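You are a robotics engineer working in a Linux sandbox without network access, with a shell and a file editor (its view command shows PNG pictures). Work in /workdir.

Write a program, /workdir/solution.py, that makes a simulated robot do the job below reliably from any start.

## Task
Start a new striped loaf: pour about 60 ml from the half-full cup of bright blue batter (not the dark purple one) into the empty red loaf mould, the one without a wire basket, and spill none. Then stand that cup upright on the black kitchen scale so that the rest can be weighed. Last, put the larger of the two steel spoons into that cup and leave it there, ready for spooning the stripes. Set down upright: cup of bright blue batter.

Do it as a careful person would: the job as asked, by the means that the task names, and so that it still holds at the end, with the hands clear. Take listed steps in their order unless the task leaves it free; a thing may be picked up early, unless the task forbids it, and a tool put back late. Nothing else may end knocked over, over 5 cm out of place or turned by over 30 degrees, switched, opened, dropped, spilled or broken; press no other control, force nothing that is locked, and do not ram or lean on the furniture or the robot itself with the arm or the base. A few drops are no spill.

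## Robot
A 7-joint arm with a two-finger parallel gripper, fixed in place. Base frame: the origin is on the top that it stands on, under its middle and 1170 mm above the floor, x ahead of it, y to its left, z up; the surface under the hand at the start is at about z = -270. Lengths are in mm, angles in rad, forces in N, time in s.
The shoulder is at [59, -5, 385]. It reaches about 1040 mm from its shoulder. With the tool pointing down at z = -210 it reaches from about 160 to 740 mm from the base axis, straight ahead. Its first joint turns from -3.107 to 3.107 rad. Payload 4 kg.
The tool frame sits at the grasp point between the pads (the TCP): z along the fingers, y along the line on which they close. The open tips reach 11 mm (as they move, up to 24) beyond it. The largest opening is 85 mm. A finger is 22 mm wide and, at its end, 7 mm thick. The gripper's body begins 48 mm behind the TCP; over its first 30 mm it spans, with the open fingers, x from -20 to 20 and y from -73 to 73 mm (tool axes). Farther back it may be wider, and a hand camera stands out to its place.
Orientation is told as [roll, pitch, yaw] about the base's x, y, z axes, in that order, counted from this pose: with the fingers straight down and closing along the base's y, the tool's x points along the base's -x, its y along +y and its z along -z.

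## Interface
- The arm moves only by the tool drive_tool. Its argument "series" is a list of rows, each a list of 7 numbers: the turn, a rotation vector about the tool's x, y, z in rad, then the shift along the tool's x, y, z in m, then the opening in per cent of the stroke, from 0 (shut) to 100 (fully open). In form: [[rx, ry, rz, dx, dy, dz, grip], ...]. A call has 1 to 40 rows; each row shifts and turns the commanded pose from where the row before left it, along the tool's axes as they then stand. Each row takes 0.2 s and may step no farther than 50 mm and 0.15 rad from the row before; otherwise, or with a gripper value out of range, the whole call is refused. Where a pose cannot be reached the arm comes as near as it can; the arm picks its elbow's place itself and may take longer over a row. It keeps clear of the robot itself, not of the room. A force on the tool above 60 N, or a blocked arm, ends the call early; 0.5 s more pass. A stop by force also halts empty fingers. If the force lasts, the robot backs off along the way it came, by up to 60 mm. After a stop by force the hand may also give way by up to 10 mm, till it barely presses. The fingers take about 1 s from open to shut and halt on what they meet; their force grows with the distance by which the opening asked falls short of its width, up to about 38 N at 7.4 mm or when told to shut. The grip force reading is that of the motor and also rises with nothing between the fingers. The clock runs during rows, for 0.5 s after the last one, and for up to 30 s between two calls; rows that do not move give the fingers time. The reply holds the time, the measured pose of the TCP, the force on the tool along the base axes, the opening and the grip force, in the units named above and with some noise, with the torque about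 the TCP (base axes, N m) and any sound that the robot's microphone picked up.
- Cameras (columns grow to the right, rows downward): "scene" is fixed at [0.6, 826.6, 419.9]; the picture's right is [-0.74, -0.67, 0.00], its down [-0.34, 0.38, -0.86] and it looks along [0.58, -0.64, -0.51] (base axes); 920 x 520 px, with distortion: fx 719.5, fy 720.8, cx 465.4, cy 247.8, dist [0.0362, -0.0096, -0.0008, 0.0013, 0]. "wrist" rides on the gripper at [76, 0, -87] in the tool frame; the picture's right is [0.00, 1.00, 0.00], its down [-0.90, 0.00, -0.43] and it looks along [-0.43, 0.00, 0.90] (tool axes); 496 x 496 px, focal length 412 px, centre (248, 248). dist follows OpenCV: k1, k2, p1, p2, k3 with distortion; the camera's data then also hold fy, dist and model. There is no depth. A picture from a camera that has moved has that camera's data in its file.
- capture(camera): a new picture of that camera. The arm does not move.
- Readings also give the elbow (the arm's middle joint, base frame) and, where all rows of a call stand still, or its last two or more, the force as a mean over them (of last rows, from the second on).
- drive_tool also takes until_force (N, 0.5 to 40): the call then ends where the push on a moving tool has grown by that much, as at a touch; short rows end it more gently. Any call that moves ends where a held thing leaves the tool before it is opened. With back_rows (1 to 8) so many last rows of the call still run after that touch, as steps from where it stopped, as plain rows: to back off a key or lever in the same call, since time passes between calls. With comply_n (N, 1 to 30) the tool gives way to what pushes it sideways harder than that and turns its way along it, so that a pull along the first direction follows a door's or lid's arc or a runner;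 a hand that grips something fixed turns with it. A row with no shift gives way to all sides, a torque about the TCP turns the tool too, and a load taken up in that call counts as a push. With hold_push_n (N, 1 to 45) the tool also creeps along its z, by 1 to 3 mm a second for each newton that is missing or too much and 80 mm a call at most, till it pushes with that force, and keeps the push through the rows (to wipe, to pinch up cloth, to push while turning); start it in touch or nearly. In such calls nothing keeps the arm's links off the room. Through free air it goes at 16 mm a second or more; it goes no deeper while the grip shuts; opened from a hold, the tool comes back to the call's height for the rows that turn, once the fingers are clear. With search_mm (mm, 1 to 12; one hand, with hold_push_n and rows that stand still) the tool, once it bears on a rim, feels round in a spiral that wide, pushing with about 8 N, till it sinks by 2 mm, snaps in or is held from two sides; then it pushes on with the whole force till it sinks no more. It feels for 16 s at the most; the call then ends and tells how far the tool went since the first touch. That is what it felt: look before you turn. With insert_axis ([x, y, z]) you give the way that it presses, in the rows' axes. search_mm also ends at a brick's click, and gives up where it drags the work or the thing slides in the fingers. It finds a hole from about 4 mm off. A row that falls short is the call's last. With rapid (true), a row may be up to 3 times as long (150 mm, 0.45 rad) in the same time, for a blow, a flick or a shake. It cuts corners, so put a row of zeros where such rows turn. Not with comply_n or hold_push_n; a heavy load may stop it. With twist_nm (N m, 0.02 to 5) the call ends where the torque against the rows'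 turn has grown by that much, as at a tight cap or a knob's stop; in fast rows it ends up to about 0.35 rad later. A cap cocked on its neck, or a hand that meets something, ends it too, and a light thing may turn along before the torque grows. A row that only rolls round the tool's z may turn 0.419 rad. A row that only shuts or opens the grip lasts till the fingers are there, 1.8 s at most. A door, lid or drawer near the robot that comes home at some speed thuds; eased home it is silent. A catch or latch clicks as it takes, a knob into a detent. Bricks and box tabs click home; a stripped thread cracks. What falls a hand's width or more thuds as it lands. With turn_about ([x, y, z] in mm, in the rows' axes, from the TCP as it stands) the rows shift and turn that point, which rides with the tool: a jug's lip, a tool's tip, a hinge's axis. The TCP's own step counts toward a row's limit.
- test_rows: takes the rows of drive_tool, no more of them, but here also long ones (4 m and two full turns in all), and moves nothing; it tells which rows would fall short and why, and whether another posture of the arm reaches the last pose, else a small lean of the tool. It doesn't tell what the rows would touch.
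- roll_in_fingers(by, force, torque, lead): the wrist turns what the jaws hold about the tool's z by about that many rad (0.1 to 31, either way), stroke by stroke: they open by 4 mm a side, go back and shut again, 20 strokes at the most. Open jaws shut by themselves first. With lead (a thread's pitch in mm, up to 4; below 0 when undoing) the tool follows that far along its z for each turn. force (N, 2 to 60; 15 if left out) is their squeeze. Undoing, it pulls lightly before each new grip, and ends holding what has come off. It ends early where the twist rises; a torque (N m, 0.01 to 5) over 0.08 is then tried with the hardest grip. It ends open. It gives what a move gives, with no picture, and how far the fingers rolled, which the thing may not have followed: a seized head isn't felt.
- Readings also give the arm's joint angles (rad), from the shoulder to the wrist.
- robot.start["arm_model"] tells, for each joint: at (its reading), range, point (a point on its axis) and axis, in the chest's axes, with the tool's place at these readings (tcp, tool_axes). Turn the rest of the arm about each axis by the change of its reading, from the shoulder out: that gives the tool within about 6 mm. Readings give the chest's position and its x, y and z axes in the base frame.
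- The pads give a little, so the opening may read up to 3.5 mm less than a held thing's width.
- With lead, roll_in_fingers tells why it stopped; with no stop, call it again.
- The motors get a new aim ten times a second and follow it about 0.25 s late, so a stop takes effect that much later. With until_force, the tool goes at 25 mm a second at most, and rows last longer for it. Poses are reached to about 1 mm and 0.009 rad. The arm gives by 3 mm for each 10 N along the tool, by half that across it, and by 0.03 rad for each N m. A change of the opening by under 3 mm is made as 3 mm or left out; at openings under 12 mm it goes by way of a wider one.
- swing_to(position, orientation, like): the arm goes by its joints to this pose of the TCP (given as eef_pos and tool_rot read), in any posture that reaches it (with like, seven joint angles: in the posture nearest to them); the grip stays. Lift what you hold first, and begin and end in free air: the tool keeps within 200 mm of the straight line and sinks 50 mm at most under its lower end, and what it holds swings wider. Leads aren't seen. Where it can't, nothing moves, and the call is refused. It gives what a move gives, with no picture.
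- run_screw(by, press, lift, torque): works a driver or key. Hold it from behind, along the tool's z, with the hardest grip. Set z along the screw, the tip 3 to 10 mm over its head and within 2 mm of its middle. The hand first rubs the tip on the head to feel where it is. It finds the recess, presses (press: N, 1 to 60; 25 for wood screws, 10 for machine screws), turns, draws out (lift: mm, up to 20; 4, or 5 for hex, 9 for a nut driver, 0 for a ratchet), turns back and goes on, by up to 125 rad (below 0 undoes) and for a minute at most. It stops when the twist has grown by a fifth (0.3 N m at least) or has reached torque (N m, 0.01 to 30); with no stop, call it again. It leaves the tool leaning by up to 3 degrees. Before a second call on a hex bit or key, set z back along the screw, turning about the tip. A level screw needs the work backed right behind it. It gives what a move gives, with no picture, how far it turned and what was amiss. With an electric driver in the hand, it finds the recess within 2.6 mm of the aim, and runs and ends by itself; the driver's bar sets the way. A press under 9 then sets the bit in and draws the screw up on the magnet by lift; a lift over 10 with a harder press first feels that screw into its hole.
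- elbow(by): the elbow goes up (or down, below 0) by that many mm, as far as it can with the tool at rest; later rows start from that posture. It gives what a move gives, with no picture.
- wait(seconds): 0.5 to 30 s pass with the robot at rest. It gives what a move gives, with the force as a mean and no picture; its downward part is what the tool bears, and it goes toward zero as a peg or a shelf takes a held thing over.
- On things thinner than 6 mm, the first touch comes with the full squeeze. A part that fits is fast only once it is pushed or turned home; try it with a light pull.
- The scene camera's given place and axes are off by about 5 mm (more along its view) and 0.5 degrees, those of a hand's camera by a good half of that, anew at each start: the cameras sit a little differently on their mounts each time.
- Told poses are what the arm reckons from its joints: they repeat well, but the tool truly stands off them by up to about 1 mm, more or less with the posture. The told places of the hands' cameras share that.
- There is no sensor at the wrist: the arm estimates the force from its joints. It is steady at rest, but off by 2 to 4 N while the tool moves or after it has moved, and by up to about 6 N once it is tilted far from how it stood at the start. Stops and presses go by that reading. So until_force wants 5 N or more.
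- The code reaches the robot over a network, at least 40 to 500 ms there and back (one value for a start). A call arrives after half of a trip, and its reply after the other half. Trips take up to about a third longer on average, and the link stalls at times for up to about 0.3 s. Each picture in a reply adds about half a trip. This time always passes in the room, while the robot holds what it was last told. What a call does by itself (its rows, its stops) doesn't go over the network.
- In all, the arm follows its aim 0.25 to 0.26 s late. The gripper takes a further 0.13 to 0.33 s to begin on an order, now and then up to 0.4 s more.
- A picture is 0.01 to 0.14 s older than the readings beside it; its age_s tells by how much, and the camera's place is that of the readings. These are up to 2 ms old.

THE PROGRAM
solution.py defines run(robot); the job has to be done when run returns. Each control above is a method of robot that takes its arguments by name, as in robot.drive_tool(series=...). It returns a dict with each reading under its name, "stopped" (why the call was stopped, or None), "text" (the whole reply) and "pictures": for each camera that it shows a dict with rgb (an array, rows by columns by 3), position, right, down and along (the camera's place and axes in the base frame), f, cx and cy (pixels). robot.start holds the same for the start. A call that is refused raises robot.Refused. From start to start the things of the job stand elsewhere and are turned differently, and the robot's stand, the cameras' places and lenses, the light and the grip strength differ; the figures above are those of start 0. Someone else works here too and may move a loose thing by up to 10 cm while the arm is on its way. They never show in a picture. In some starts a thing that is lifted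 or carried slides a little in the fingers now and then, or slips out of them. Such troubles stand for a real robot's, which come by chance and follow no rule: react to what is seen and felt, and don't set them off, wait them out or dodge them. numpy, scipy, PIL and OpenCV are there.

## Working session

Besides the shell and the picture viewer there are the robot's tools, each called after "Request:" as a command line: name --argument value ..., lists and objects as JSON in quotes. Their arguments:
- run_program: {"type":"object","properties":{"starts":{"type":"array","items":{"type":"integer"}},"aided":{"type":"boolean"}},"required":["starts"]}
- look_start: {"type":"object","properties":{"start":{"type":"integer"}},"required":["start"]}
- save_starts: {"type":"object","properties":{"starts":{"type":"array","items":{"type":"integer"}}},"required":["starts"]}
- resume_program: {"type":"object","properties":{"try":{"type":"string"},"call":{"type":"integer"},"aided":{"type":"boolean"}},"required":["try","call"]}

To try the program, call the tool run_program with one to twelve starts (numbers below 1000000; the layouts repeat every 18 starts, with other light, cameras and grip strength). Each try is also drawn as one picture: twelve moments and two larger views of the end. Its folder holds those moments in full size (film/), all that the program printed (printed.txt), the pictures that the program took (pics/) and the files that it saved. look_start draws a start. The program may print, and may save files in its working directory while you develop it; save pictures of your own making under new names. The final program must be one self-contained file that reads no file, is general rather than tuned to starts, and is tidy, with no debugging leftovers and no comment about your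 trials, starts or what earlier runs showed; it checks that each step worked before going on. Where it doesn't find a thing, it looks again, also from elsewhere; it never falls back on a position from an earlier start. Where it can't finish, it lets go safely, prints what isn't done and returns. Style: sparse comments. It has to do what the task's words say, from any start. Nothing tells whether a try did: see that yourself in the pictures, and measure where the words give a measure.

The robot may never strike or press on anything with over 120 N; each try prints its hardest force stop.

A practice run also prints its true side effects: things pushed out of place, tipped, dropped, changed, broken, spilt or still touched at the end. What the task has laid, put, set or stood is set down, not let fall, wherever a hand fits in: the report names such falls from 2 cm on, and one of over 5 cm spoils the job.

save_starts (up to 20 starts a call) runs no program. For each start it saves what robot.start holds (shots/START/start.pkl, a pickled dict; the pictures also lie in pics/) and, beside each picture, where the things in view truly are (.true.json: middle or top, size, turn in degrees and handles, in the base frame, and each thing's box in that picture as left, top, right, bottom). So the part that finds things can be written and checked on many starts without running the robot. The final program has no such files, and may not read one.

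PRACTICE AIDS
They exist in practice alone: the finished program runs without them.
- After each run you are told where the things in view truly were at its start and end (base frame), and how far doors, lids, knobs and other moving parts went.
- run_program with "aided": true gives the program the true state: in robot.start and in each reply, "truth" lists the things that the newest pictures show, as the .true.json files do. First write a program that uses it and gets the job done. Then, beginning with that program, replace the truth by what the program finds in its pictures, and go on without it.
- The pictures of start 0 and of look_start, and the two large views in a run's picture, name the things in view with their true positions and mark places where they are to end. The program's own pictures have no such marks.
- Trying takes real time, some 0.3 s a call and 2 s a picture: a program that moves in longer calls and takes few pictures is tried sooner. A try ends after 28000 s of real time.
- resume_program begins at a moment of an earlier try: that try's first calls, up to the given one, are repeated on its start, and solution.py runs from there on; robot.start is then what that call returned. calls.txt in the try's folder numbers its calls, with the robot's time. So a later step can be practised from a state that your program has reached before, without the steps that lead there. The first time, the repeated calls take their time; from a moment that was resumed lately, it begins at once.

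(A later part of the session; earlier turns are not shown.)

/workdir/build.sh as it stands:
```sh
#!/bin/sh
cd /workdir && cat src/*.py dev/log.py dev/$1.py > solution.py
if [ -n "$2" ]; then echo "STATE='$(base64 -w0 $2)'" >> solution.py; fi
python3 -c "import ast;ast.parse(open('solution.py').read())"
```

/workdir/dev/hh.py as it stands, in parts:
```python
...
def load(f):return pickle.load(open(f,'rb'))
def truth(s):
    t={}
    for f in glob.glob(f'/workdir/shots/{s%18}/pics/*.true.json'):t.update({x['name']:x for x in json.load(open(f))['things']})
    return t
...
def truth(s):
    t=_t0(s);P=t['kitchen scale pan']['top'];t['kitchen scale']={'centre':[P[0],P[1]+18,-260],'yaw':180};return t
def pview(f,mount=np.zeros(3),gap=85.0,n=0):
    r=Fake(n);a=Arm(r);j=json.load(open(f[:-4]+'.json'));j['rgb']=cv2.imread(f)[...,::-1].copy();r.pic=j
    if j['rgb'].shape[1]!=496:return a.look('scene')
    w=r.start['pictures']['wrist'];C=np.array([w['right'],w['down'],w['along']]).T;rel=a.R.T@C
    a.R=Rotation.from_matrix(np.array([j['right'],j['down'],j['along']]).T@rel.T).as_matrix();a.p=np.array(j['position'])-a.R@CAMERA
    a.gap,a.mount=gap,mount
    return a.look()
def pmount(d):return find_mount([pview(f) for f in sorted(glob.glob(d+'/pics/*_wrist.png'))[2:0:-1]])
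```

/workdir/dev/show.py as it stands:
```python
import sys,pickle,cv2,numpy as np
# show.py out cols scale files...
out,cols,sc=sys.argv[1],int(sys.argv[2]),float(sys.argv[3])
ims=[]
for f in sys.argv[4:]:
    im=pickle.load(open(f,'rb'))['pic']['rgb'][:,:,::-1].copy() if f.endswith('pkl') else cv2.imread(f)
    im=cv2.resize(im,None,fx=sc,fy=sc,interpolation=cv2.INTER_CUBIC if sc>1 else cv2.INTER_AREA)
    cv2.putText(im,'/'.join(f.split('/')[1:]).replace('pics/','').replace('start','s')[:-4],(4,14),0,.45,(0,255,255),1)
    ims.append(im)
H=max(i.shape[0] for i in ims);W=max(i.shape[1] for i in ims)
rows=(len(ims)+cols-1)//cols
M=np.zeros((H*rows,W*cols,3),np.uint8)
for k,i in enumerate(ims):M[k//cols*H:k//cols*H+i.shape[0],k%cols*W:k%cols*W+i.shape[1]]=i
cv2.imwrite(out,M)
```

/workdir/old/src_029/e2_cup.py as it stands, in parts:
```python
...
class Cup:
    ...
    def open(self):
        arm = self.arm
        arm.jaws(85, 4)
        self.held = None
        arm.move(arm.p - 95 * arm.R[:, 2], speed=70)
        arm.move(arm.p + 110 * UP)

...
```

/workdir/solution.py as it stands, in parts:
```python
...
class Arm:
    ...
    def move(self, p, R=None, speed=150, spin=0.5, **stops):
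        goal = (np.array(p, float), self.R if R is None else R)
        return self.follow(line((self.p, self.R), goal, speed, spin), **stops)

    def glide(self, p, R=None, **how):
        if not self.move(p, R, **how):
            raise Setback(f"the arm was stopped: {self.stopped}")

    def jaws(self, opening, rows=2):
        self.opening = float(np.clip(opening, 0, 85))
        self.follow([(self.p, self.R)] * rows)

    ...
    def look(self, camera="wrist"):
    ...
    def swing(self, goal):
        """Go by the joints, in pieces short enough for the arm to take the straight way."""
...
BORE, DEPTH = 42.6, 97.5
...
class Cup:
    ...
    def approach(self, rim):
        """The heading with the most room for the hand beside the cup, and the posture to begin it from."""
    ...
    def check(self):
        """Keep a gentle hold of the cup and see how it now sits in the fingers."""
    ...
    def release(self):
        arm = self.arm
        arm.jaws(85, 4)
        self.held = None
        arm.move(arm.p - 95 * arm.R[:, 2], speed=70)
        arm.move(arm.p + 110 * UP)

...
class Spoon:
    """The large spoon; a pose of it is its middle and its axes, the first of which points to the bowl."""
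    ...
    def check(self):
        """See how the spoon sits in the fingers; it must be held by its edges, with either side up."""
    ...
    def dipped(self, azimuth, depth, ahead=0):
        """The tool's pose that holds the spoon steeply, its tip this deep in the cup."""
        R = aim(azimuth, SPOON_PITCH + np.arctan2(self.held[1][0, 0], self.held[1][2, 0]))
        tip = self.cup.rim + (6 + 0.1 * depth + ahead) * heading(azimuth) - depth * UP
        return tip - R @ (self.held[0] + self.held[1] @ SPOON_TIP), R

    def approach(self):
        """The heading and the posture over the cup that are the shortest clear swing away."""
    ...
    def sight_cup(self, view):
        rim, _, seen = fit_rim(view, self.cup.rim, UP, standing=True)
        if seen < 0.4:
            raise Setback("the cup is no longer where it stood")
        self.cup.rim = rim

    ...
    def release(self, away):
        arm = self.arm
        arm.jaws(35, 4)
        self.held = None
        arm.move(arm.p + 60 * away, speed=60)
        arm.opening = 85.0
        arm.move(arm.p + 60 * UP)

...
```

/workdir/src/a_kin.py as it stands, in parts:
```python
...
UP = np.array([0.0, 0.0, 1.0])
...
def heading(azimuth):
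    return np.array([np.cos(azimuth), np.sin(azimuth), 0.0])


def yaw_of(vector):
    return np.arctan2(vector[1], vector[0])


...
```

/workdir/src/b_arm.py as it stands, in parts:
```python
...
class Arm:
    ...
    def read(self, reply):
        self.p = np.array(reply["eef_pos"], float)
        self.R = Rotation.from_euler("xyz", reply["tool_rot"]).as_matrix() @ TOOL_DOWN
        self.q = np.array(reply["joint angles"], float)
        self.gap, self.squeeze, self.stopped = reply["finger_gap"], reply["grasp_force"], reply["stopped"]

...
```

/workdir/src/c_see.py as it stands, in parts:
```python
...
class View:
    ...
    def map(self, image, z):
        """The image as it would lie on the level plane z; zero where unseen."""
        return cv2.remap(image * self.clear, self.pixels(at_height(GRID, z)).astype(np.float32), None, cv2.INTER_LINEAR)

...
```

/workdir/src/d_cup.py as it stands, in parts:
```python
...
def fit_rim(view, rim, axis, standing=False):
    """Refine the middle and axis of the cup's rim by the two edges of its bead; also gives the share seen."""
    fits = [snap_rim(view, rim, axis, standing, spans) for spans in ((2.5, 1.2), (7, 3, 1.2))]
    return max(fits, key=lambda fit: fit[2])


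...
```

View /tmp/m.png

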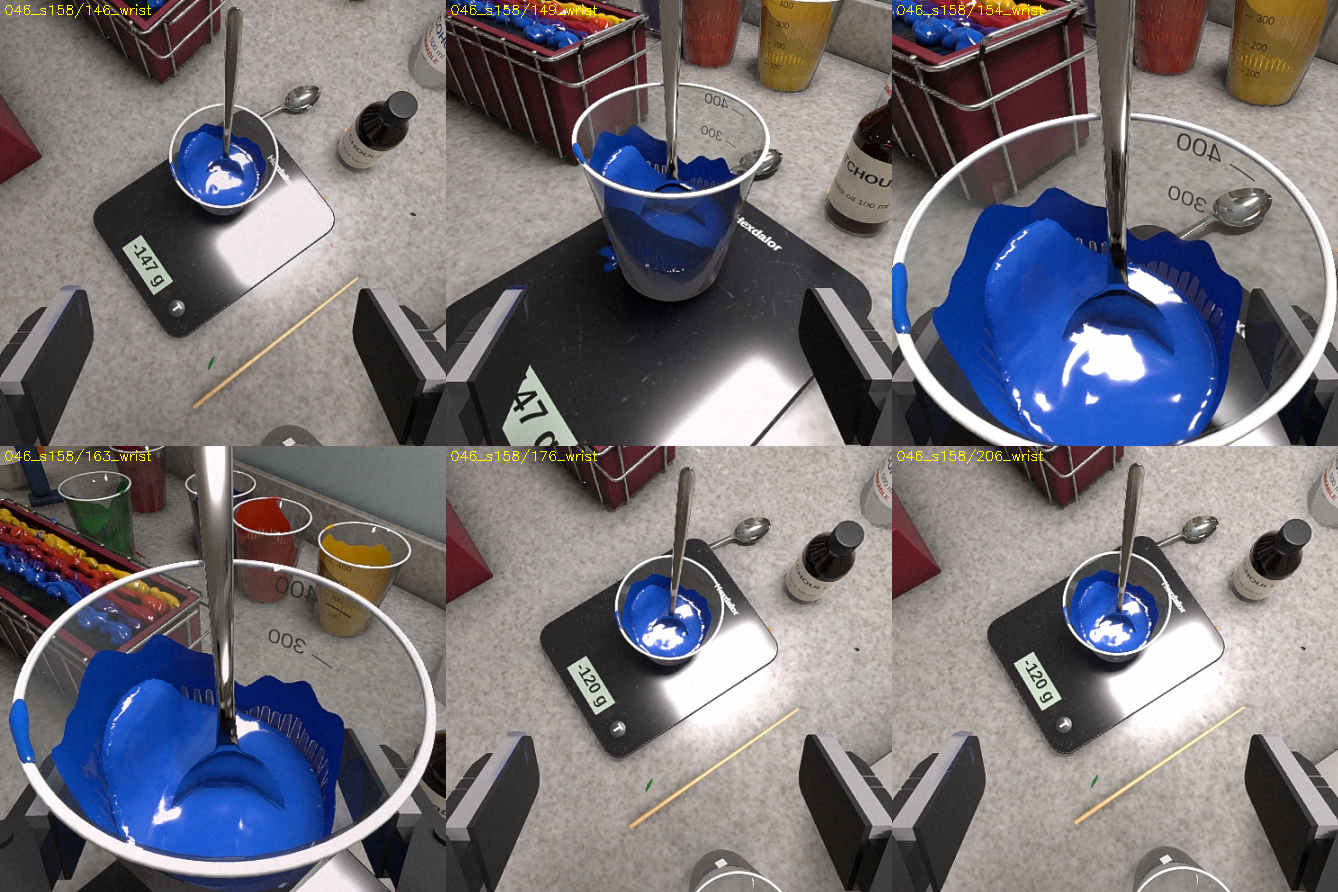

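```bash
cd /workdir; python3 - <<'E'
exec(open('/workdir/dev/hh.py').read())
T=truth(0)
import glob
for f in glob.glob('shots/0/pics/*scene.true.json'):
    for x in json.load(open(f))['things']:
        if 'scale' in x['name'] or 'blue' in x['name'] or x['name']=='spoon':print(x)
E
ls runs/039_start129/pics | grep png | tr '\n' ' '; cat dev/res2.py; cat dev/e26.py
```

```text
{'name': 'cup of blue batter', 'centre': [441.0, 386.0, -220.0], 'size': [88.0, 86.0, 100.0], 'yaw': -55.0, 'tilt': 0, 'foot_top_z': [-270.0, -170.0], 'box': [397, 385, 476, 492]}
{'name': 'kitchen scale pan', 'top': [420.0, 182.0, -251.0], 'size': [146.0, 140.0], 'yaw': 180.0}
{'name': 'spoon', 'centre': [688.0, 529.0, -261.0], 'size': [189.0, 39.0, 18.0], 'yaw': -154.0, 'tilt': 0, 'foot_top_z': [-270.0, -252.0], 'handles': [[712.0, 540.0, -262.0]], 'box': [160, 420, 291, 454]}
000_scene.png 000_wrist.png 001_scene.png 002_wrist.png 007_wrist.png 011_wrist.png 013_wrist.png 019_wrist.png 021_wrist.png 025_wrist.png 027_wrist.png 031_wrist.png 033_wrist.png 036_wrist.png 039_wrist.png 041_wrist.png 053_scene.png 054_wrist.png 057_wrist.png 062_wrist.png 070_scene.png 076_wrist.png 080_scene.png 082_wrist.png 091_wrist.png 097_wrist.png 099_wrist.png 112_wrist.png 117_wrist.png 129_wrist.png 134_wrist.png 142_wrist.png 150_wrist.png 152_wrist.png 155_wrist.png 157_wrist.png 160_wrist.png 163_wrist.png 165_wrist.png 166_scene.png 169_wrist.png 172_scene.png 174_wrist.png 182_wrist.png 184_wrist.png 186_wrist.png 188_wrist.png 192_wrist.png 195_wrist.png 197_wrist.png 202_wrist.png 206_wrist.png 209_wrist.png exec(open('/workdir/dev/hh.py').read())
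import base64
E=sys.argv[1]
lay={}
for s in range(18):
    t=truth(s);lay[s]=dict(P=t['kitchen scale pan']['top'],m=t['empty loaf mould']['centre'],yaw=t['empty loaf mould']['yaw'])
st=dict(kin=[Kinematics(Fake(s).start).__dict__ for s in (0,4)],lay=lay)
src=''.join(open(f).read() for f in sorted(glob.glob('/workdir/src/*.py')))+open('/workdir/dev/log.py').read()+f'''
def restore(robot,start):
    import base64
    s=_pk.loads(base64.b64decode({base64.b64encode(pickle.dumps(st))!r}))
    Kinematics.__init__=lambda self,st:self.__dict__.update(s['kin'][int(st['joint angles'][1]<0)])
    j=Job(robot);a=j.arm;b=j.bench;L=s['lay'][start%18];P=np.array(L['P'])
    b.mould,b.scale,b.others=Box([*L['m'][:2],-222.5],[154,52,47.5],rad(L['yaw'])),Box([P[0],P[1]+18,-260.5],[110,85,9.5],rad(90)),[cup_box(np.r_[P[:2]+[-245,98],-171])]
    j.cup.rim=b.pan()
    v=a.look();a.go(a.hub(a.q));a.mount=find_mount([a.look(),v]);j.cup.locate()
    return j
'''+open(f'/workdir/dev/{E}.py').read()
open('/workdir/solution.py','w').write(src)
_rel=Spoon.release
def _tell(a,k):
    a.look();t={x['name']:x for x in _LAST['r']['truth']}
    print(k,a.gap,a.stopped,a.reply['wrist_force'],[(t[n]['centre'],t[n]['tilt'],t[n]['foot_top_z']) for n in ('cup of blue batter','spoon') if n in t])
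def _rel2(self,away):
    dip=away is not UP
    if dip:_tell(self.arm,'before')
    _rel(self,away)
    if dip:_tell(self.arm,'after')
Spoon.release=_rel2
def run(robot):
    j=Job(robot);j.arm.get_ready();j.bench.survey();j.attempt(j.weigh);j.attempt(j.put_spoon)
```

```bash
cd /workdir; cat > dev/slide.py <<'E'
exec(open('/workdir/dev/hh.py').read())
from multiprocessing import Pool
def one(d):
    s=int(d.split('start')[1]);P=np.array(truth(s)['kitchen scale pan']['top'])+[0,3,99.];m=pmount(d)
    fs=sorted(glob.glob(d+'/pics/*_wrist.png'))[3:];J=[json.load(open(f[:-4]+'.json')) for f in fs]
    ks=[k for k,j in enumerate(J) if j['along'][2]<-.85 and j['along'][1]<0 and np.hypot(*(np.array(j['position'])-P)[:2])<120 and j['position'][2]<190]
    if len(ks)<2:return f'{s} ?'
    out=[]
    for k in ks[-2:]:
        v=pview(fs[k],m);h=heading(yaw_of(v.R[:,2]))
        out.append(max((fit_rim(v,P+a*h,UP,standing=True) for a in(-7,0,7,14,21,28)),key=lambda f:f[2]))
    dd=out[1][0]-out[0][0]
    return f'{s}: {dd@h:.1f}/{np.cross(h,dd)[2]:.1f}'
with Pool(2) as P:print('  '.join(P.map(one,[d for a in sys.argv[1:] for d in sorted(glob.glob(a))])))
E
export OMP_NUM_THREADS=1 OPENBLAS_NUM_THREADS=1; python3 dev/slide.py 'runs/030*' 'runs/037*' 'runs/039*' 'runs/045*' 'runs/046*'
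```

```text
108: 0.1/0.1  109: -20.7/-6.8  110 ?  111: 0.3/0.2  112: -0.0/0.1  113: 0.3/0.1  114: -0.0/-0.1  115: -11.6/0.2  116: 0.0/0.1  117: -9.7/-5.4  118 ?  119: -0.1/0.0  120 ?  121: -0.3/-0.0  122: -0.4/0.2  123 ?  124: -24.0/-2.1  125: -8.3/6.0  126 ?  127: -0.2/0.0  128 ?  129: 0.0/-0.0  130: -0.2/-0.1  131: -0.1/0.1  132: 0.2/0.1  133: -12.4/2.7  134: -0.1/0.0  135: -14.8/4.4  136 ?  137: -11.6/4.3  138 ?  139 ?  140 ?  141: -0.0/-0.3  142: -7.3/3.9  143: -6.5/1.7  144 ?  145: 0.1/0.1  146 ?  147 ?  148: 0.2/0.3  149: 0.0/0.4  150 ?  151: -0.4/0.1  152: -0.3/-0.1  153: -12.0/-0.9  154: 0.1/-0.1  155: -7.1/3.9  156 ?  157: 0.0/-0.1  158: 0.0/0.1  159 ?
```

```bash
cd /workdir; python3 - <<'E'
s=open('dev/slide.py').read()
s=s.replace("    if len(ks)<2:return f'{s} ?'\n","    ks=[len(fs)-2,len(fs)-1]\n").replace("return f'{s}: {dd@h:.1f}/{np.cross(h,dd)[2]:.1f}'","return f'{s}: {dd@h:.1f}/{np.cross(h,dd)[2]:.1f}'+('?' if min(o[2] for o in out)<.45 else '')")
open('dev/slide.py','w').write(s)
E
export OMP_NUM_THREADS=1 OPENBLAS_NUM_THREADS=1; python3 dev/slide.py 'runs/030*' 'runs/037*' 'runs/039*' 'runs/045*' 'runs/046*'
```

```text
108: 0.1/-0.3  109: -2.8/0.3  110: 0.6/0.2  111: -0.0/0.4?  112: -4.1/-0.5  113: 0.7/-0.3  114: 1.0/0.4  115: 0.1/-0.1  116: 0.2/0.2  117: 7.5/-0.3  118: 2.6/3.1  119: 1.2/0.3  120: 3.0/-0.1  121: 0.5/-0.2  122: -15.6/-1.2  123: 2.8/-0.6  124: 3.6/-0.3  125: 1.3/-0.2  126: 0.6/0.6  127: 2.9/0.3  128: 1.0/0.3  129: -0.2/-0.1  130: 0.8/-0.1  131: 0.6/-0.5  132: 0.6/-0.5  133: 0.6/0.0  134: -0.5/-0.2  135: 2.3/-0.1  136: 0.9/-0.2  137: 2.6/0.1  138: 0.7/0.0  139: 0.6/0.0  140: 4.0/-0.5  141: -0.3/-6.5  142: 3.5/0.2  143: 0.4/-0.6  144: 3.6/-0.5  145: 4.1/0.9  146: 0.5/0.2  147: 2.5/-0.4  148: 0.5/-0.2  149: 0.6/-0.0  150: 0.7/-0.3  151: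 0.9/-0.0  152: 0.1/0.1  153: 1.9/0.4  154: 1.0/-0.3  155: 0.5/-0.3  156: 0.5/-0.4  157: 0.4/-0.6  158: 1.1/-0.0  159: 1.4/-0.3
```

```bash
cd /workdir; grep -h -E "^(before|after)" runs/043*/printed.txt | cut -c1-150; cat > dev/e28.py <<'E'
def _tell(self,k):
    a=self.arm;v=a.look();t={x['name']:x for x in _LAST['r']['truth']};h=heading(yaw_of(a.R[:,2]))
    c=np.array(t['cup of blue batter']['centre']);self.c0=getattr(self,'c0',c)
    print(f"{k}: cup {(c-self.c0)@h:.1f} spoon {(np.array(t['spoon']['centre'])-self.c0)@h:.1f} z {t['spoon']['foot_top_z'][0]:.0f} tilt {t['spoon']['tilt']} |",end=' ')
def _pic(self):
    arm=self.arm
    self.check();arm.glide(arm.p+110*UP);az,hover=self.approach();self.way_back=arm.q;arm.swing(hover)
    self.sight_cup(self.check());_tell(self,'hover')
    arm.glide(*self.dipped(az,-20),speed=70);arm.glide(*self.dipped(az,45),speed=50);_tell(self,'45')
    arm.move(*self.dipped(az,DEPTH-8),speed=20,until_force=6);_tell(self,'down')
    arm.move(*self.dipped(az,DEPTH-8,-10),speed=10);_tell(self,'-10')
    arm.move(*self.dipped(az,DEPTH-8,10),speed=10);_tell(self,'+10')
    arm.move(*self.dipped(az,DEPTH-8,0),speed=10);_tell(self,'0')
    arm.jaws(35,4);_tell(self,'open')
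    self.release(-arm.R[:,2]);_tell(self,'away');print()
Spoon.put_in_cup=_pic
E
./build.sh e28
```

```text
before 8.9 None [1.2, 1.2, 1.3] [([421.0, 185.0, -201.0], 1, [-252.0, -150.0]), ([443.0, 167.0, -157.0], 68, [-248.0, -66.0])]
after 85.1 None [-0.3, 0.5, 0.3] [([421.0, 185.0, -201.0], 1, [-252.0, -150.0]), ([448.0, 164.0, -164.0], 64, [-252.0, -75.0])]
before 8.5 None [0.3, 1.4, 0.3] [([371.0, 187.0, -201.0], 1, [-251.0, -150.0]), ([399.0, 168.0, -153.0], 67, [-244.0, -62.0])]
after 85.3 None [-0.8, -0.1, 1.3] [([371.0, 187.0, -201.0], 1, [-251.0, -150.0]), ([400.0, 169.0, -163.0], 64, [-252.0, -74.0])]
before 8.8 None [-0.3, -1.1, 1.1] [([419.0, 188.0, -201.0], 1, [-252.0, -150.0]), ([447.0, 173.0, -151.0], 67, [-244.0, -59.0])]
after 84.8 None [0.4, -0.5, -1.5] [([416.0, 190.0, -201.0], 1, [-252.0, -150.0]), ([442.0, 176.0, -166.0], 60, [-253.0, -79.0])]
before 9.2 None [-0.2, 0.1, 1.7] [([418.0, 186.0, -201.0], 1, [-252.0, -150.0]), ([441.0, 167.0, -156.0], 67, [-247.0, -66.0])]
after 85.1 None [-1.0, -0.8, 0.0] [([418.0, 186.0, -201.0], 1, [-252.0, -150.0]), ([446.0, 164.0, -162.0], 66, [-252.0, -72.0])]
before 8.8 None [0.5, 0.4, 2.0] [([367.0, 187.0, -201.0], 1, [-252.0, -150.0]), ([392.0, 169.0, -155.0], 67, [-246.0, -64.0])]
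after 85.2 None [-1.2, 0.0, 1.2] [([368.0, 186.0, -201.0], 1, [-252.0, -150.0]), ([397.0, 166.0, -162.0], 66, [-253.0, -72.0])]
before 9.2 None [0.3, 0.0, 0.0] [([419.0, 236.0, -201.0], 1, [-252.0, -150.0]), ([444.0, 219.0, -156.0], 67, [-247.0, -65.0])]
after 84.8 None [-1.4, -0.9, -0.4] [([419.0, 236.0, -201.0], 1, [-252.0, -150.0]), ([448.0, 216.0, -162.0], 66, [-252.0, -72.0])]
```

Request:
run_program --starts '[158,140,117,137]' --aided true

```text
start 158: the program ran to its end; ended at 452 s after 217 calls; force stops 0; side effects: spilled 5 ml or g; something was spilt; picture: runs/047_start158/film.png
truly, at the start (base frame, mm): cup of blue batter middle [396.0, 384.0, -220.0], turned 46.0 degrees; empty loaf mould middle [750.0, 370.0, -222.0], turned 180.0 degrees; kitchen scale pan top [420.0, 182.0, -251.0], turned 180.0 degrees; spoon middle [513.0, 437.0, -261.0], turned 86.0 degrees; kitchen scale tare button middle [365.0, 286.0, -251.0], slid to -0.0 (shut 0.0, open 2.0); kitchen scale middle [420.0, 200.0, -260.0], turned 180.0 degrees; empty mixing cup middle [175.0, 280.0, -220.0], turned 180.0 degrees; swirl stick middle [275.0, 220.0, -267.0], turned -89.0 degrees
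truly, at the end (base frame, mm): cup of blue batter middle [420.0, 184.0, -202.0], turned 3.0 degrees; empty loaf mould middle [750.0, 370.0, -222.0], turned 180.0 degrees; kitchen scale pan top [420.0, 182.0, -252.0], turned 180.0 degrees; spoon middle [448.0, 164.0, -164.0], turned 144.0 degrees; lid middle [390.0, 20.0, -161.0], turned 170.0 degrees; kitchen scale middle [420.0, 200.0, -261.0], turned 180.0 degrees; bottle of patchouli oil middle [390.0, 20.0, -213.0], turned 170.0 degrees; kitchen scale tare button middle [365.0, 286.0, -251.0], slid to -0.0 (shut 0.0, open 2.0); teaspoon middle [494.0, 75.0, -263.0], turned -106.0 degrees; swirl stick middle [275.0, 220.0, -267.0], turned -89.0 degrees; alcohol spray trigger middle [454.0, -150.0, -90.0], turned to -0.0 degrees (shut 0.0, open 20.0); empty mixing cup middle [175.0, 280.0, -220.0], turned 180.0 degrees; alcohol spray middle [428.0, -135.0, -158.0], turned 150.0 degrees; wire basket middle [752.0, 135.0, -213.0], turned -169.0 degrees; rainbow soap loaf middle [750.0, 134.0, -218.0]; kitchen roll middle [280.0, -150.0, -155.0], turned 180.0 degrees
truly, parts that move: kitchen scale tare button slides from 0 (shut) to 2 (open) mm: -0 at the start, -0 to -0 on the way, -0 at the end; microwave door turns from 0 (shut) to 100 (open) degrees: 0 at the start, 0 to 0 on the way, 0 at the end; microwave turntable turns from 0 (shut) to 90 (open) degrees: 0 at the start, 0 to 0 on the way, 0 at the end; alcohol spray trigger turns from 0 (shut) to 20 (open) degrees: -0 at the start, -0 to -0 on the way, -0 at the end
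Trying again: the cup is not on the pan.
hover: cup 0.0 spoon 0.8 z -114 tilt 72 | 45: cup 0.0 spoon 35.0 z -205 tilt 65 | down: cup 0.0 spoon 30.0 z -250 tilt 66 | -10: cup 1.4 spoon 40.0 z -250 tilt 65 | +10: cup 0.6 spoon 20.0 z -250 tilt 65 | 0: cup 0.6 spoon 30.6 z -250 tilt 66 | open: cup 2.0 spoon 36.4 z -253 tilt 64 | away: cup 2.0 spoon 36.4 z -253 tilt 64 | 
Done.

start 140: the program ran to its end; ended at 246 s after 121 calls; force stops 0; side effects: none; picture: runs/047_start140/film.png
truly, at the start (base frame, mm): cup of blue batter middle [396.0, 384.0, -220.0], turned 46.0 degrees; empty loaf mould middle [750.0, 370.0, -222.0], turned 180.0 degrees; kitchen scale pan top [420.0, 182.0, -251.0], turned 180.0 degrees; spoon middle [513.0, 437.0, -261.0], turned 86.0 degrees; lid middle [-255.0, 550.0, -63.0], turned 160.0 degrees; soap trimming middle [-31.0, 447.0, -266.0], turned -155.0 degrees; soap trimming middle [-74.0, 477.0, -264.0], turned -108.0 degrees; empty mixing cup middle [175.0, 280.0, -220.0], turned 180.0 degrees
truly, at the end (base frame, mm): cup of blue batter middle [421.0, 183.0, -201.0], turned 10.0 degrees; empty loaf mould middle [750.0, 370.0, -222.0], turned 180.0 degrees; kitchen scale pan top [420.0, 182.0, -251.0], turned 180.0 degrees; spoon middle [447.0, 162.0, -164.0], turned 141.0 degrees; lid middle [390.0, 20.0, -161.0], turned 170.0 degrees; kitchen scale middle [420.0, 200.0, -260.0], turned 180.0 degrees; kitchen scale tare button middle [365.0, 286.0, -251.0], slid to -0.0 (shut 0.0, open 2.0); bottle of patchouli oil middle [390.0, 20.0, -213.0], turned 170.0 degrees; teaspoon middle [485.0, 79.0, -263.0], turned -100.0 degrees; swirl stick middle [275.0, 220.0, -267.0], turned -89.0 degrees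; empty mixing cup middle [175.0, 280.0, -220.0], turned 180.0 degrees; alcohol spray trigger middle [454.0, -150.0, -90.0], turned to -0.0 degrees (shut 0.0, open 20.0); alcohol spray middle [428.0, -135.0, -158.0], turned 150.0 degrees; kitchen roll middle [280.0, -150.0, -155.0], turned 180.0 degrees; wire basket middle [752.0, 135.0, -213.0], turned -169.0 degrees; rainbow soap loaf middle [750.0, 134.0, -218.0]
truly, parts that move: kitchen scale tare button slides from 0 (shut) to 2 (open) mm: -0 at the start, -0 to -0 on the way, -0 at the end; microwave door turns from 0 (shut) to 100 (open) degrees: 0 at the start, 0 to 0 on the way, 0 at the end; microwave power dial turns from 0 (shut) to 180 (open) degrees: 180 at the start, 180 to 180 on the way, 180 at the end; microwave timer dial turns from 0 (shut) to 300 (open) degrees: 0 at the start, 0 to 0 on the way, 0 at the end; top right drawer unit drawer slides from 0 (shut) to 475 (open) mm: 0 at the start, 0 to 0 on the way, 0 at the end; alcohol spray trigger turns from 0 (shut) to 20 (open) degrees: -0 at the start, -0 to -0 on the way, -0 at the end
hover: cup 0.0 spoon -3.8 z -114 tilt 66 | 45: cup 0.0 spoon 34.2 z -204 tilt 66 | down: cup 0.0 spoon 29.2 z -248 tilt 67 | -10: cup 1.4 spoon 38.6 z -248 tilt 66 | +10: cup 0.6 spoon 20.0 z -249 tilt 66 | 0: cup 2.8 spoon 29.2 z -249 tilt 66 | open: cup 3.6 spoon 37.0 z -253 tilt 64 | away: cup 3.6 spoon 37.0 z -253 tilt 64 | 
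Done.

start 117: the program ran to its end; ended at 230 s after 120 calls; force stops 0; side effects: none; picture: runs/047_start117/film.png
truly, at the start (base frame, mm): cup of blue batter middle [500.0, 435.0, -220.0], turned 85.0 degrees; empty loaf mould middle [750.0, 420.0, -222.0], turned 180.0 degrees; kitchen scale pan top [420.0, 232.0, -251.0], turned 180.0 degrees; spoon middle [400.0, 564.0, -261.0], turned 99.0 degrees; lid middle [390.0, 70.0, -161.0], turned 170.0 degrees; kitchen scale middle [420.0, 250.0, -260.0], turned 180.0 degrees; kitchen scale tare button middle [365.0, 336.0, -251.0], slid to -0.0 (shut 0.0, open 2.0); bottle of patchouli oil middle [390.0, 70.0, -213.0], turned 170.0 degrees; teaspoon middle [485.0, 129.0, -263.0], turned -99.0 degrees; swirl stick middle [275.0, 270.0, -267.0], turned -89.0 degrees; alcohol spray trigger middle [454.0, -100.0, -90.0], turned to -0.0 degrees (shut 0.0, open 20.0); empty mixing cup middle [175.0, 330.0, -220.0], turned 180.0 degrees
truly, at the end (base frame, mm): cup of blue batter middle [417.0, 238.0, -201.0], turned 37.0 degrees; empty loaf mould middle [750.0, 420.0, -222.0], turned 180.0 degrees; kitchen scale pan top [420.0, 232.0, -251.0], turned 180.0 degrees; spoon middle [447.0, 219.0, -162.0], turned 149.0 degrees; lid middle [390.0, 70.0, -161.0], turned 170.0 degrees; kitchen scale middle [420.0, 250.0, -260.0], turned 180.0 degrees; kitchen scale tare button middle [365.0, 336.0, -251.0], slid to -0.0 (shut 0.0, open 2.0); bottle of patchouli oil middle [390.0, 70.0, -213.0], turned 170.0 degrees; teaspoon middle [486.0, 129.0, -263.0], turned -100.0 degrees; swirl stick middle [275.0, 270.0, -267.0], turned -89.0 degrees; empty mixing cup middle [175.0, 330.0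, -220.0], turned 180.0 degrees; alcohol spray trigger middle [454.0, -100.0, -90.0], turned to -0.0 degrees (shut 0.0, open 20.0); alcohol spray middle [428.0, -85.0, -158.0], turned 150.0 degrees; wire basket middle [752.0, 185.0, -213.0], turned -169.0 degrees; rainbow soap loaf middle [750.0, 184.0, -218.0]; kitchen roll middle [280.0, -100.0, -155.0], turned 180.0 degrees
truly, parts that move: kitchen scale tare button slides from 0 (shut) to 2 (open) mm: -0 at the start, -0 to -0 on the way, -0 at the end; alcohol spray trigger turns from 0 (shut) to 20 (open) degrees: -0 at the start, -0 to -0 on the way, -0 at the end; microwave door turns from 0 (shut) to 100 (open) degrees: 0 at the start, 0 to 0 on the way, 0 at the end; microwave turntable turns from 0 (shut) to 90 (open) degrees: 0 at the start, 0 to 0 on the way, 0 at the end
hover: cup 0.0 spoon -3.6 z -115 tilt 66 | 45: cup 0.0 spoon 34.7 z -204 tilt 67 | down: cup 0.0 spoon 29.2 z -249 tilt 66 | -10: cup 1.4 spoon 39.1 z -249 tilt 67 | +10: cup -2.7 spoon 19.7 z -249 tilt 67 | 0: cup -2.8 spoon 28.8 z -249 tilt 66 | open: cup -2.8 spoon 32.8 z -252 tilt 66 | away: cup -2.8 spoon 32.8 z -252 tilt 66 | 
Done.

start 137: the program ran to its end; ended at 255 s after 125 calls; force stops 0; side effects: none; picture: runs/047_start137/film.png
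truly, at the start (base frame, mm): cup of blue batter middle [332.0, 374.0, -220.0], turned -10.0 degrees; empty loaf mould middle [630.0, 331.0, -222.0], turned 171.0 degrees; kitchen scale pan top [370.0, 182.0, -251.0], turned 180.0 degrees; spoon middle [387.0, 516.0, -261.0], turned -1.0 degrees; kitchen scale tare button middle [315.0, 286.0, -251.0], slid to -0.0 (shut 0.0, open 2.0); kitchen scale middle [370.0, 200.0, -260.0], turned 180.0 degrees; lid middle [340.0, 20.0, -161.0], turned 170.0 degrees; empty mixing cup middle [125.0, 280.0, -220.0], turned 180.0 degrees; swirl stick middle [225.0, 220.0, -267.0], turned -89.0 degrees; bottle of patchouli oil middle [340.0, 20.0, -213.0], turned 170.0 degrees
truly, at the end (base frame, mm): cup of blue batter middle [370.0, 183.0, -201.0], turned -43.0 degrees; empty loaf mould middle [630.0, 331.0, -222.0], turned 171.0 degrees; kitchen scale pan top [370.0, 182.0, -251.0], turned 180.0 degrees; spoon middle [392.0, 162.0, -166.0], turned 137.0 degrees; lid middle [340.0, 20.0, -161.0], turned 170.0 degrees; kitchen scale middle [370.0, 200.0, -260.0], turned 180.0 degrees; kitchen scale tare button middle [315.0, 286.0, -251.0], slid to -0.0 (shut 0.0, open 2.0); bottle of patchouli oil middle [340.0, 20.0, -213.0], turned 170.0 degrees; teaspoon middle [436.0, 79.0, -263.0], turned -100.0 degrees; swirl stick middle [225.0, 220.0, -267.0], turned -89.0 degrees; empty mixing cup middle [125.0, 280.0, -220.0], turned 180.0 degrees; alcohol spray trigger middle [404.0, -150.0, -90.0], turned to -0.0 degrees (shut 0.0, open 20.0); alcohol spray middle [378.0, -135.0, -158.0], turned 150.0 degrees; wire basket middle [702.0, 135.0, -213.0], turned -169.0 degrees; rainbow soap loaf middle [700.0, 134.0, -218.0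]; kitchen roll middle [230.0, -150.0, -155.0], turned 180.0 degrees
truly, parts that move: kitchen scale tare button slides from 0 (shut) to 2 (open) mm: -0 at the start, -0 to -0 on the way, -0 at the end; microwave door turns from 0 (shut) to 100 (open) degrees: 0 at the start, 0 to 0 on the way, 0 at the end; microwave power dial turns from 0 (shut) to 180 (open) degrees: 180 at the start, 180 to 180 on the way, 180 at the end; alcohol spray trigger turns from 0 (shut) to 20 (open) degrees: -0 at the start, -0 to -0 on the way, -0 at the end
Trying again: the spoon is no longer where it lay.
hover: cup 0.0 spoon -3.7 z -114 tilt 67 | 45: cup 0.0 spoon 33.8 z -205 tilt 67 | down: cup 0.0 spoon 30.2 z -249 tilt 67 | -10: cup 0.7 spoon 38.7 z -249 tilt 67 | +10: cup 0.7 spoon 19.6 z -250 tilt 67 | 0: cup 1.4 spoon 29.6 z -250 tilt 67 | open: cup 5.7 spoon 36.1 z -253 tilt 60 | away: cup 5.7 spoon 36.1 z -253 tilt 60 | 
Done.
```

```bash
cd /workdir; ls runs/047_start158 | grep pkl | tr '\n' ' '; echo; grep -n "" runs/047_start158/moves.txt | sed -n '48,135p' | sed -E 's/q\[[^]]*\]//' | cut -c1-170
```

```text
00___init__.__init___s.pkl 01_work.get_ready_w.pkl 02_work.get_ready_w.pkl 03_survey.locate_w.pkl 04_survey.locate_w.pkl 05_survey.locate_w.pkl 06_survey.locate_w.pkl 07_work.survey_w.pkl 08_take.locate_w.pkl 09_pour.take_w.pkl 10_pour.take_w.pkl 11_pour.take_w.pkl 12_take.check_w.pkl 13_take.check_w.pkl 14_bring_to_mould.changed_s.pkl 15_bring_to_mould.check_w.pkl 16_pour.check_w.pkl 17_pour.check_w.pkl 18_bring_to_scale.changed_s.pkl 19_bring_over.check_w.pkl 20_bring_to_scale.changed_s.pkl 21_stand.check_w.pkl 22_on_pan.locate_w.pkl 23_on_pan.locate_w.pkl 24_take.locate_w.pkl 25_weigh.take_w.pkl 26_weigh.take_w.pkl 27_weigh.take_w.pkl 28_take.check_w.pkl 29_take.check_w.pkl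 30_bring_to_scale.changed_s.pkl 31_bring_over.check_w.pkl 32_bring_to_scale.changed_s.pkl 33_stand.check_w.pkl 34_on_pan.locate_w.pkl 35_attempt.poured_w.pkl 36_take.locate_w.pkl 37_pour.take_w.pkl 38_pour.take_w.pkl 39_pour.take_w.pkl 40_take.check_w.pkl 41_take.check_w.pkl 42_bring_to_mould.changed_s.pkl 43_bring_to_mould.check_w.pkl 44_pour.check_w.pkl 45_pour.check_w.pkl 46_bring_to_scale.changed_s.pkl 47_bring_over.check_w.pkl 48_bring_to_scale.changed_s.pkl 49_stand.check_w.pkl 50_on_pan.locate_w.pkl 51_attempt.poured_w.pkl 52_take.locate_w.pkl 53_fetch.sight_w.pkl 54__pic.check_w.pkl 55__pic.check_w.pkl 56__pic._tell_w.pkl 57__pic._tell_w.pkl 58__pic._tell_w.pkl 59__pic._tell_w.pkl 60__pic._tell_w.pkl 61__pic._tell_w.pkl 62__pic._tell_w.pkl 63__pic._tell_w.pkl 64_attempt.put_spoon_w.pkl 
48:66.9 bring_to_mould.carry [714.  334.4 -81.9]  F[1.1, 0.3, -1.6] gap 77.1 14.3  
49:68.5 carry.raise_elbow [713.9 334.3 -82.2]  F[2.5, -0.5, -1.9] gap 77.1 14.2  
50:71.2 bring_to_mould.carry [715.1 331.3 -82.2]  F[1.1, 0.1, -2.4] gap 77.1 13.7  
51:72.7 carry.raise_elbow [715.3 331.4 -82.2]  F[1.2, -0.1, -1.7] gap 77.1 14.0  
52:75.5 bring_to_mould.carry [716.6 328.5 -82.6]  F[0.5, 0.3, -2.6] gap 77.1 14.7  
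53:77.0 carry.raise_elbow [716.8 328.6 -82.2]  F[-0.8, 1.1, -2.0] gap 77.1 14.0  
54:# 14_bring_to_mould.changed_s
55:# 15_bring_to_mould.check_w
56:# track_rim [40.96 -0.3  -9.66] [ 0.92 -0.01 -0.38] 0.85
57:83.4 pour.tilt [745.2 333.4 -74.5]  F[0.6, 0.5, -1.3] gap 77.1 14.2  
58:# 16_pour.check_w
59:# track_rim [41.36 -0.46 -9.86] [ 0.93 -0.01 -0.38] 0.73
60:89.3 pour.tilt [734.6 359.6 -89.6]  F[-0.4, 0.3, -3.5] gap 77.1 14.1  
61:93.1 pour.wait [735.  359.4 -89.1]  F[-0.4, 0.3, -3.1] gap 77.1 14.4  
62:95.0 pour.tilt [743.1 351.2 -91.2]  F[-0.4, 0.3, -3.3] gap 77.1 14.3  
63:# 17_pour.check_w
64:# track_rim [ 76.87  -8.58 -41.12] [ 1.  0. -0.] 0.83
65:100.1 pour.tilt [ 778.2  387.8 -104.7]  F[0.1, 0.5, -3.5] gap 75.6 11.3  ['out of reach, approached as far as the arm can: row 11 (row 11: joint 4 at its end (1 is at 
66:104.8 pour.wait [ 778.1  387.8 -105. ]  F[-0.3, 0.6, -2.9] gap 75.6 10.9  
67:105.8 pour.tilt [ 777.9  389.1 -104.5]  F[0.0, 0.7, -3.8] gap 75.6 11.0  ['out of reach, approached as far as the arm can: row 1 (row 1: joint 4 at its end (1 is at th
68:111.6 pour.wait [ 778.   388.9 -104.5]  F[-0.1, 0.7, -3.9] gap 75.6 10.8  
69:# 18_bring_to_scale.changed_s
70:120.7 bring_over.carry [ 730.6  387.9 -117.9]  F[0.8, -0.6, -3.2] gap 75.6 10.8  
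71:121.7 carry.raise_elbow [ 730.6  387.9 -117.9]  F[0.8, -0.6, -3.3] gap 75.6 10.7  
72:125.5 bring_over.carry [ 730.5  360.  -116. ]  F[2.2, -0.5, -0.4] gap 75.6 10.9  
73:126.5 carry.raise_elbow [ 730.3  359.8 -116.3]  F[2.3, -0.5, -0.5] gap 75.6 11.1  
74:# 19_bring_over.check_w
75:# track_rim [ 77.95 -40.73 -66.81] [ 1.   -0.01 -0.08] 0.44
76:137.1 bring_over.carry [ 443.1  151.8 -118.8]  F[4.1, -0.3, -1.0] gap 75.6 11.0  
77:138.2 carry.raise_elbow [ 443.3  152.  -118.8]  F[4.2, -0.3, -1.0] gap 75.6 11.5  
78:# 20_bring_to_scale.changed_s
79:141.9 weigh.stand [ 444.9  150.4 -207.6]  F[4.6, -1.7, 6.0] gap 74.5 8.1  
80:143.5 check.jaws [ 444.9  150.4 -207.7]  F[4.4, 0.2, 5.8] gap 74.1 12.5  
81:# 21_stand.check_w
82:# track_rim [ 76.68  -5.23 -40.6 ] [1.   0.03 0.01] 0.56
83:150.6 weigh.stand [ 446.   149.1 -213.3]  F[2.2, -4.1, 18.6] gap 73.0 12.9  ['out of reach, approached as far as the arm can: row 3 (row 3: joint 2 at its end (1 is at
84:152.7 weigh.stand [ 446.1  149.7 -213.8]  F[2.7, 0.1, 4.4] gap 73.0 11.4 stopped in row 7: the force on the tool changed by as much as was asked; the commanded pose no
85:154.6 release.jaws [ 446.2  149.5 -213.9]  F[3.5, -0.7, 1.8] gap 85.1 0.1  
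86:157.7 stand.release [ 379.6  215.5 -197.3]  F[4.9, -1.0, 2.3] gap 85.1 0.0  
87:159.7 stand.release [378.7 215.3 -86.9]  F[3.8, 0.3, 0.5] gap 85.1 0.0  
88:161.9 on_pan.locate [386.5 261.5 -35.5]  F[3.4, -0.9, 1.0] gap 85.1 0.1  
89:164.1 on_pan.locate [319.4 251.4  28.7]  F[3.2, 0.1, -0.6] gap 85.1 0.1  
90:# 22_on_pan.locate_w
91:# find_cup [ 456.74  137.28 -171.  ] 0.13
92:# find_cup [ 451.    145.86 -152.  ] 0.6
93:# find_scale (array([ 420. ,  206. , -260.5]), np.float64(91.5)) 0.51
94:166.0 attempt.let_go [319.3 251.3  28.7]  F[3.3, 0.1, -0.6] gap 85.1 0.2  
95:167.2 let_go.jaws [319.3 251.3  28.7]  F[3.2, 0.2, -0.6] gap 85.1 0.1  
96:168.7 on_pan.locate [358.8 222.7  28.5]  F[3.2, -0.6, -0.2] gap 85.1 0.1  
97:# 23_on_pan.locate_w
98:# find_cup [ 456.19  138.07 -171.  ] 0.16
99:# find_cup [ 451.37  145.44 -152.  ] 0.56
100:# find_scale (array([ 418. ,  204. , -260.5]), np.float64(90.0)) 0.52
101:170.6 take.locate [358.6 222.7  28.6]  F[3.1, -0.5, -0.2] gap 85.1 0.1  
102:# 24_take.locate_w
103:# find_cup [ 455.75  138.22 -171.  ] 0.17
104:# find_cup [ 451.35  145.45 -152.  ] 0.56
105:174.2 weigh.take [367.  195.8 -37.7]  F[4.5, -0.8, 2.0] gap 85.1 0.0  
106:176.1 weigh.take [ 366.8  193.7 -158. ]  F[4.1, -0.8, 2.0] gap 85.1 0.0  
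107:# 25_weigh.take_w
108:178.3 weigh.take [ 403.4  172.9 -174.8]  F[3.6, -0.6, 0.7] gap 85.1 0.1  
109:# 26_weigh.take_w
110:181.3 weigh.take [ 448.4  146.9 -194.8]  F[4.1, -0.4, 1.2] gap 85.1 0.0  
111:# 27_weigh.take_w
112:182.7 weigh.take [ 447.7  145.8 -194.8]  F[3.4, -0.3, 1.9] gap 85.1 0.0  
113:185.1 take.jaws [ 447.5  146.3 -194.3]  F[3.2, 0.1, 2.5] gap 77.9 16.1  
114:# 28_take.check_w
115:# track_rim [ 40.61   0.   -10.11] [ 0.91  0.   -0.41] 0.77
116:188.9 weigh.take [ 447.7  145.9 -179.6]  F[3.0, -0.4, -1.7] gap 77.9 15.8  
117:# 29_take.check_w
118:# track_rim [ 40.65  -0.   -10.07] [ 0.91 -0.   -0.41] 0.81
119:# 30_bring_to_scale.changed_s
120:193.1 bring_over.carry [445.9 146.9 -82.3]  F[2.2, -1.2, -0.6] gap 77.9 16.7  
121:194.3 carry.raise_elbow [446.2 146.9 -82.5]  F[3.6, 0.5, -0.7] gap 77.9 16.8  
122:# 31_bring_over.check_w
123:# track_rim [ 40.48  -0.01 -10.03] [ 0.91  0.   -0.41] 0.94
124:197.5 bring_over.carry [415.1 189.1 -82. ]  F[3.5, -0.6, -0.4] gap 77.9 16.1  
125:198.6 carry.raise_elbow [415.1 189.3 -81.9]  F[3.4, -0.6, -0.4] gap 77.9 16.8  
126:# 32_bring_to_scale.changed_s
127:203.1 weigh.stand [ 415.   192.3 -172.5]  F[1.8, -0.4, -1.0] gap 77.9 16.2  
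128:# 33_stand.check_w
129:# track_rim [ 40.59  -0.09 -10.02] [ 0.92  0.01 -0.4 ] 0.81
130:206.3 weigh.stand [ 416.1  190.6 -187.2]  F[3.0, -1.3, -0.1] gap 77.9 16.6  
131:208.6 weigh.stand [ 414.5  190.8 -194.2]  F[2.1, -1.5, 1.7] gap 77.9 16.2  
132:210.6 release.jaws [ 414.4  191.2 -194.6]  F[2.8, -2.1, 2.0] gap 85.1 0.0  
133:213.5 stand.release [ 353.6  253.5 -156.4]  F[3.7, -1.1, 1.5] gap 85.1 0.2  
134:215.4 stand.release [353.5 253.3 -46.4]  F[4.3, -0.7, 0.8] gap 85.1 0.0  
135:218.6 on_pan.locate [319.5 250.9  29.2]  F[2.5, -0.5, -0.3] gap 85.1 0.2  
```

View /workdir/runs/047_start158/film.png

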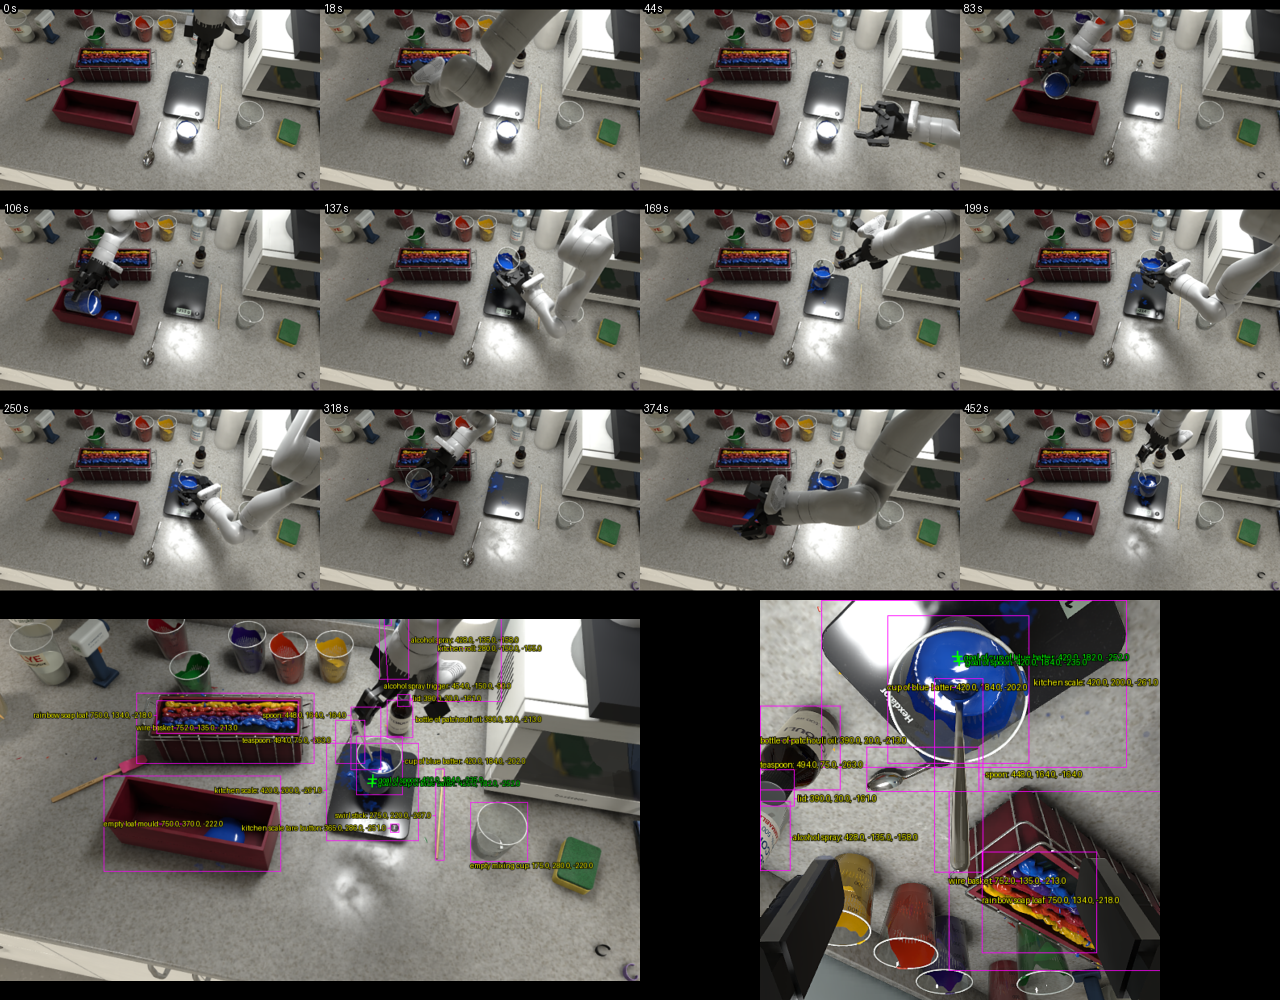

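```bash
cd /workdir; d=runs/047_start158; e=runs/047_start137; f=runs/047_start140;  python3 dev/show.py /tmp/m.png 5 0.62 $d/17_*.pkl $d/19_*.pkl $d/25_*.pkl $d/47_*.pkl $d/50_*.pkl $e/*pour.check_w.pkl $e/*bring_over.check*.pkl $e/*stand.check*.pkl $e/*on_pan*.pkl $f/*pour.check_w.pkl $f/*bring_over.check*.pkl $f/*stand.check*.pkl $f/*on_pan*.pkl; grep -n "" $d/moves.txt | sed -n '136,215p' | grep -E "tilt|wait|track" | sed -E 's/q\[[^]]*\]//' | cut -c1-150
```

```text
160:# track_rim [39.87  0.12 -9.97] [ 0.92  0.   -0.39] 0.81
163:# track_rim [39.81  0.1  -9.81] [ 0.92  0.   -0.39] 0.79
176:# track_rim [40.83 -0.05 -7.03] [ 0.93 -0.01 -0.37] 0.92
177:283.9 pour.tilt [744.1 331.7 -74. ]  F[0.3, 0.1, -2.2] gap 77.5 13.4  
179:# track_rim [41.38 -0.01 -7.2 ] [ 0.93 -0.   -0.37] 0.77
180:290.5 pour.tilt [729.  360.2 -85. ]  F[-0.1, 0.0, -2.6] gap 77.5 13.1  
181:294.2 pour.wait [728.8 359.8 -84.9]  F[0.1, -0.2, -2.8] gap 77.5 13.0  
182:296.2 pour.tilt [738.8 352.6 -95.8]  F[0.5, -0.1, -1.0] gap 77.5 13.5  
184:# track_rim [40.98  0.1  -7.25] [ 0.93  0.   -0.37] 0.76
185:300.4 pour.tilt [728.1 360.8 -86.2]  F[0.7, 0.1, -3.0] gap 77.5 13.5  
186:305.1 pour.wait [728.2 360.7 -86.1]  F[0.6, 0.2, -2.8] gap 77.5 13.2  
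187:311.7 pour.tilt [716.3 327.  -81.7]  F[0.5, -0.3, -2.5] gap 77.5 13.2  
188:317.4 pour.wait [716.1 327.5 -81.6]  F[1.2, -0.3, -2.6] gap 77.5 13.2  
195:# track_rim [41.04  0.09 -7.28] [ 0.92  0.   -0.38] 0.94
201:# track_rim [41.06  0.   -7.37] [ 0.93  0.01 -0.37] 0.82
```

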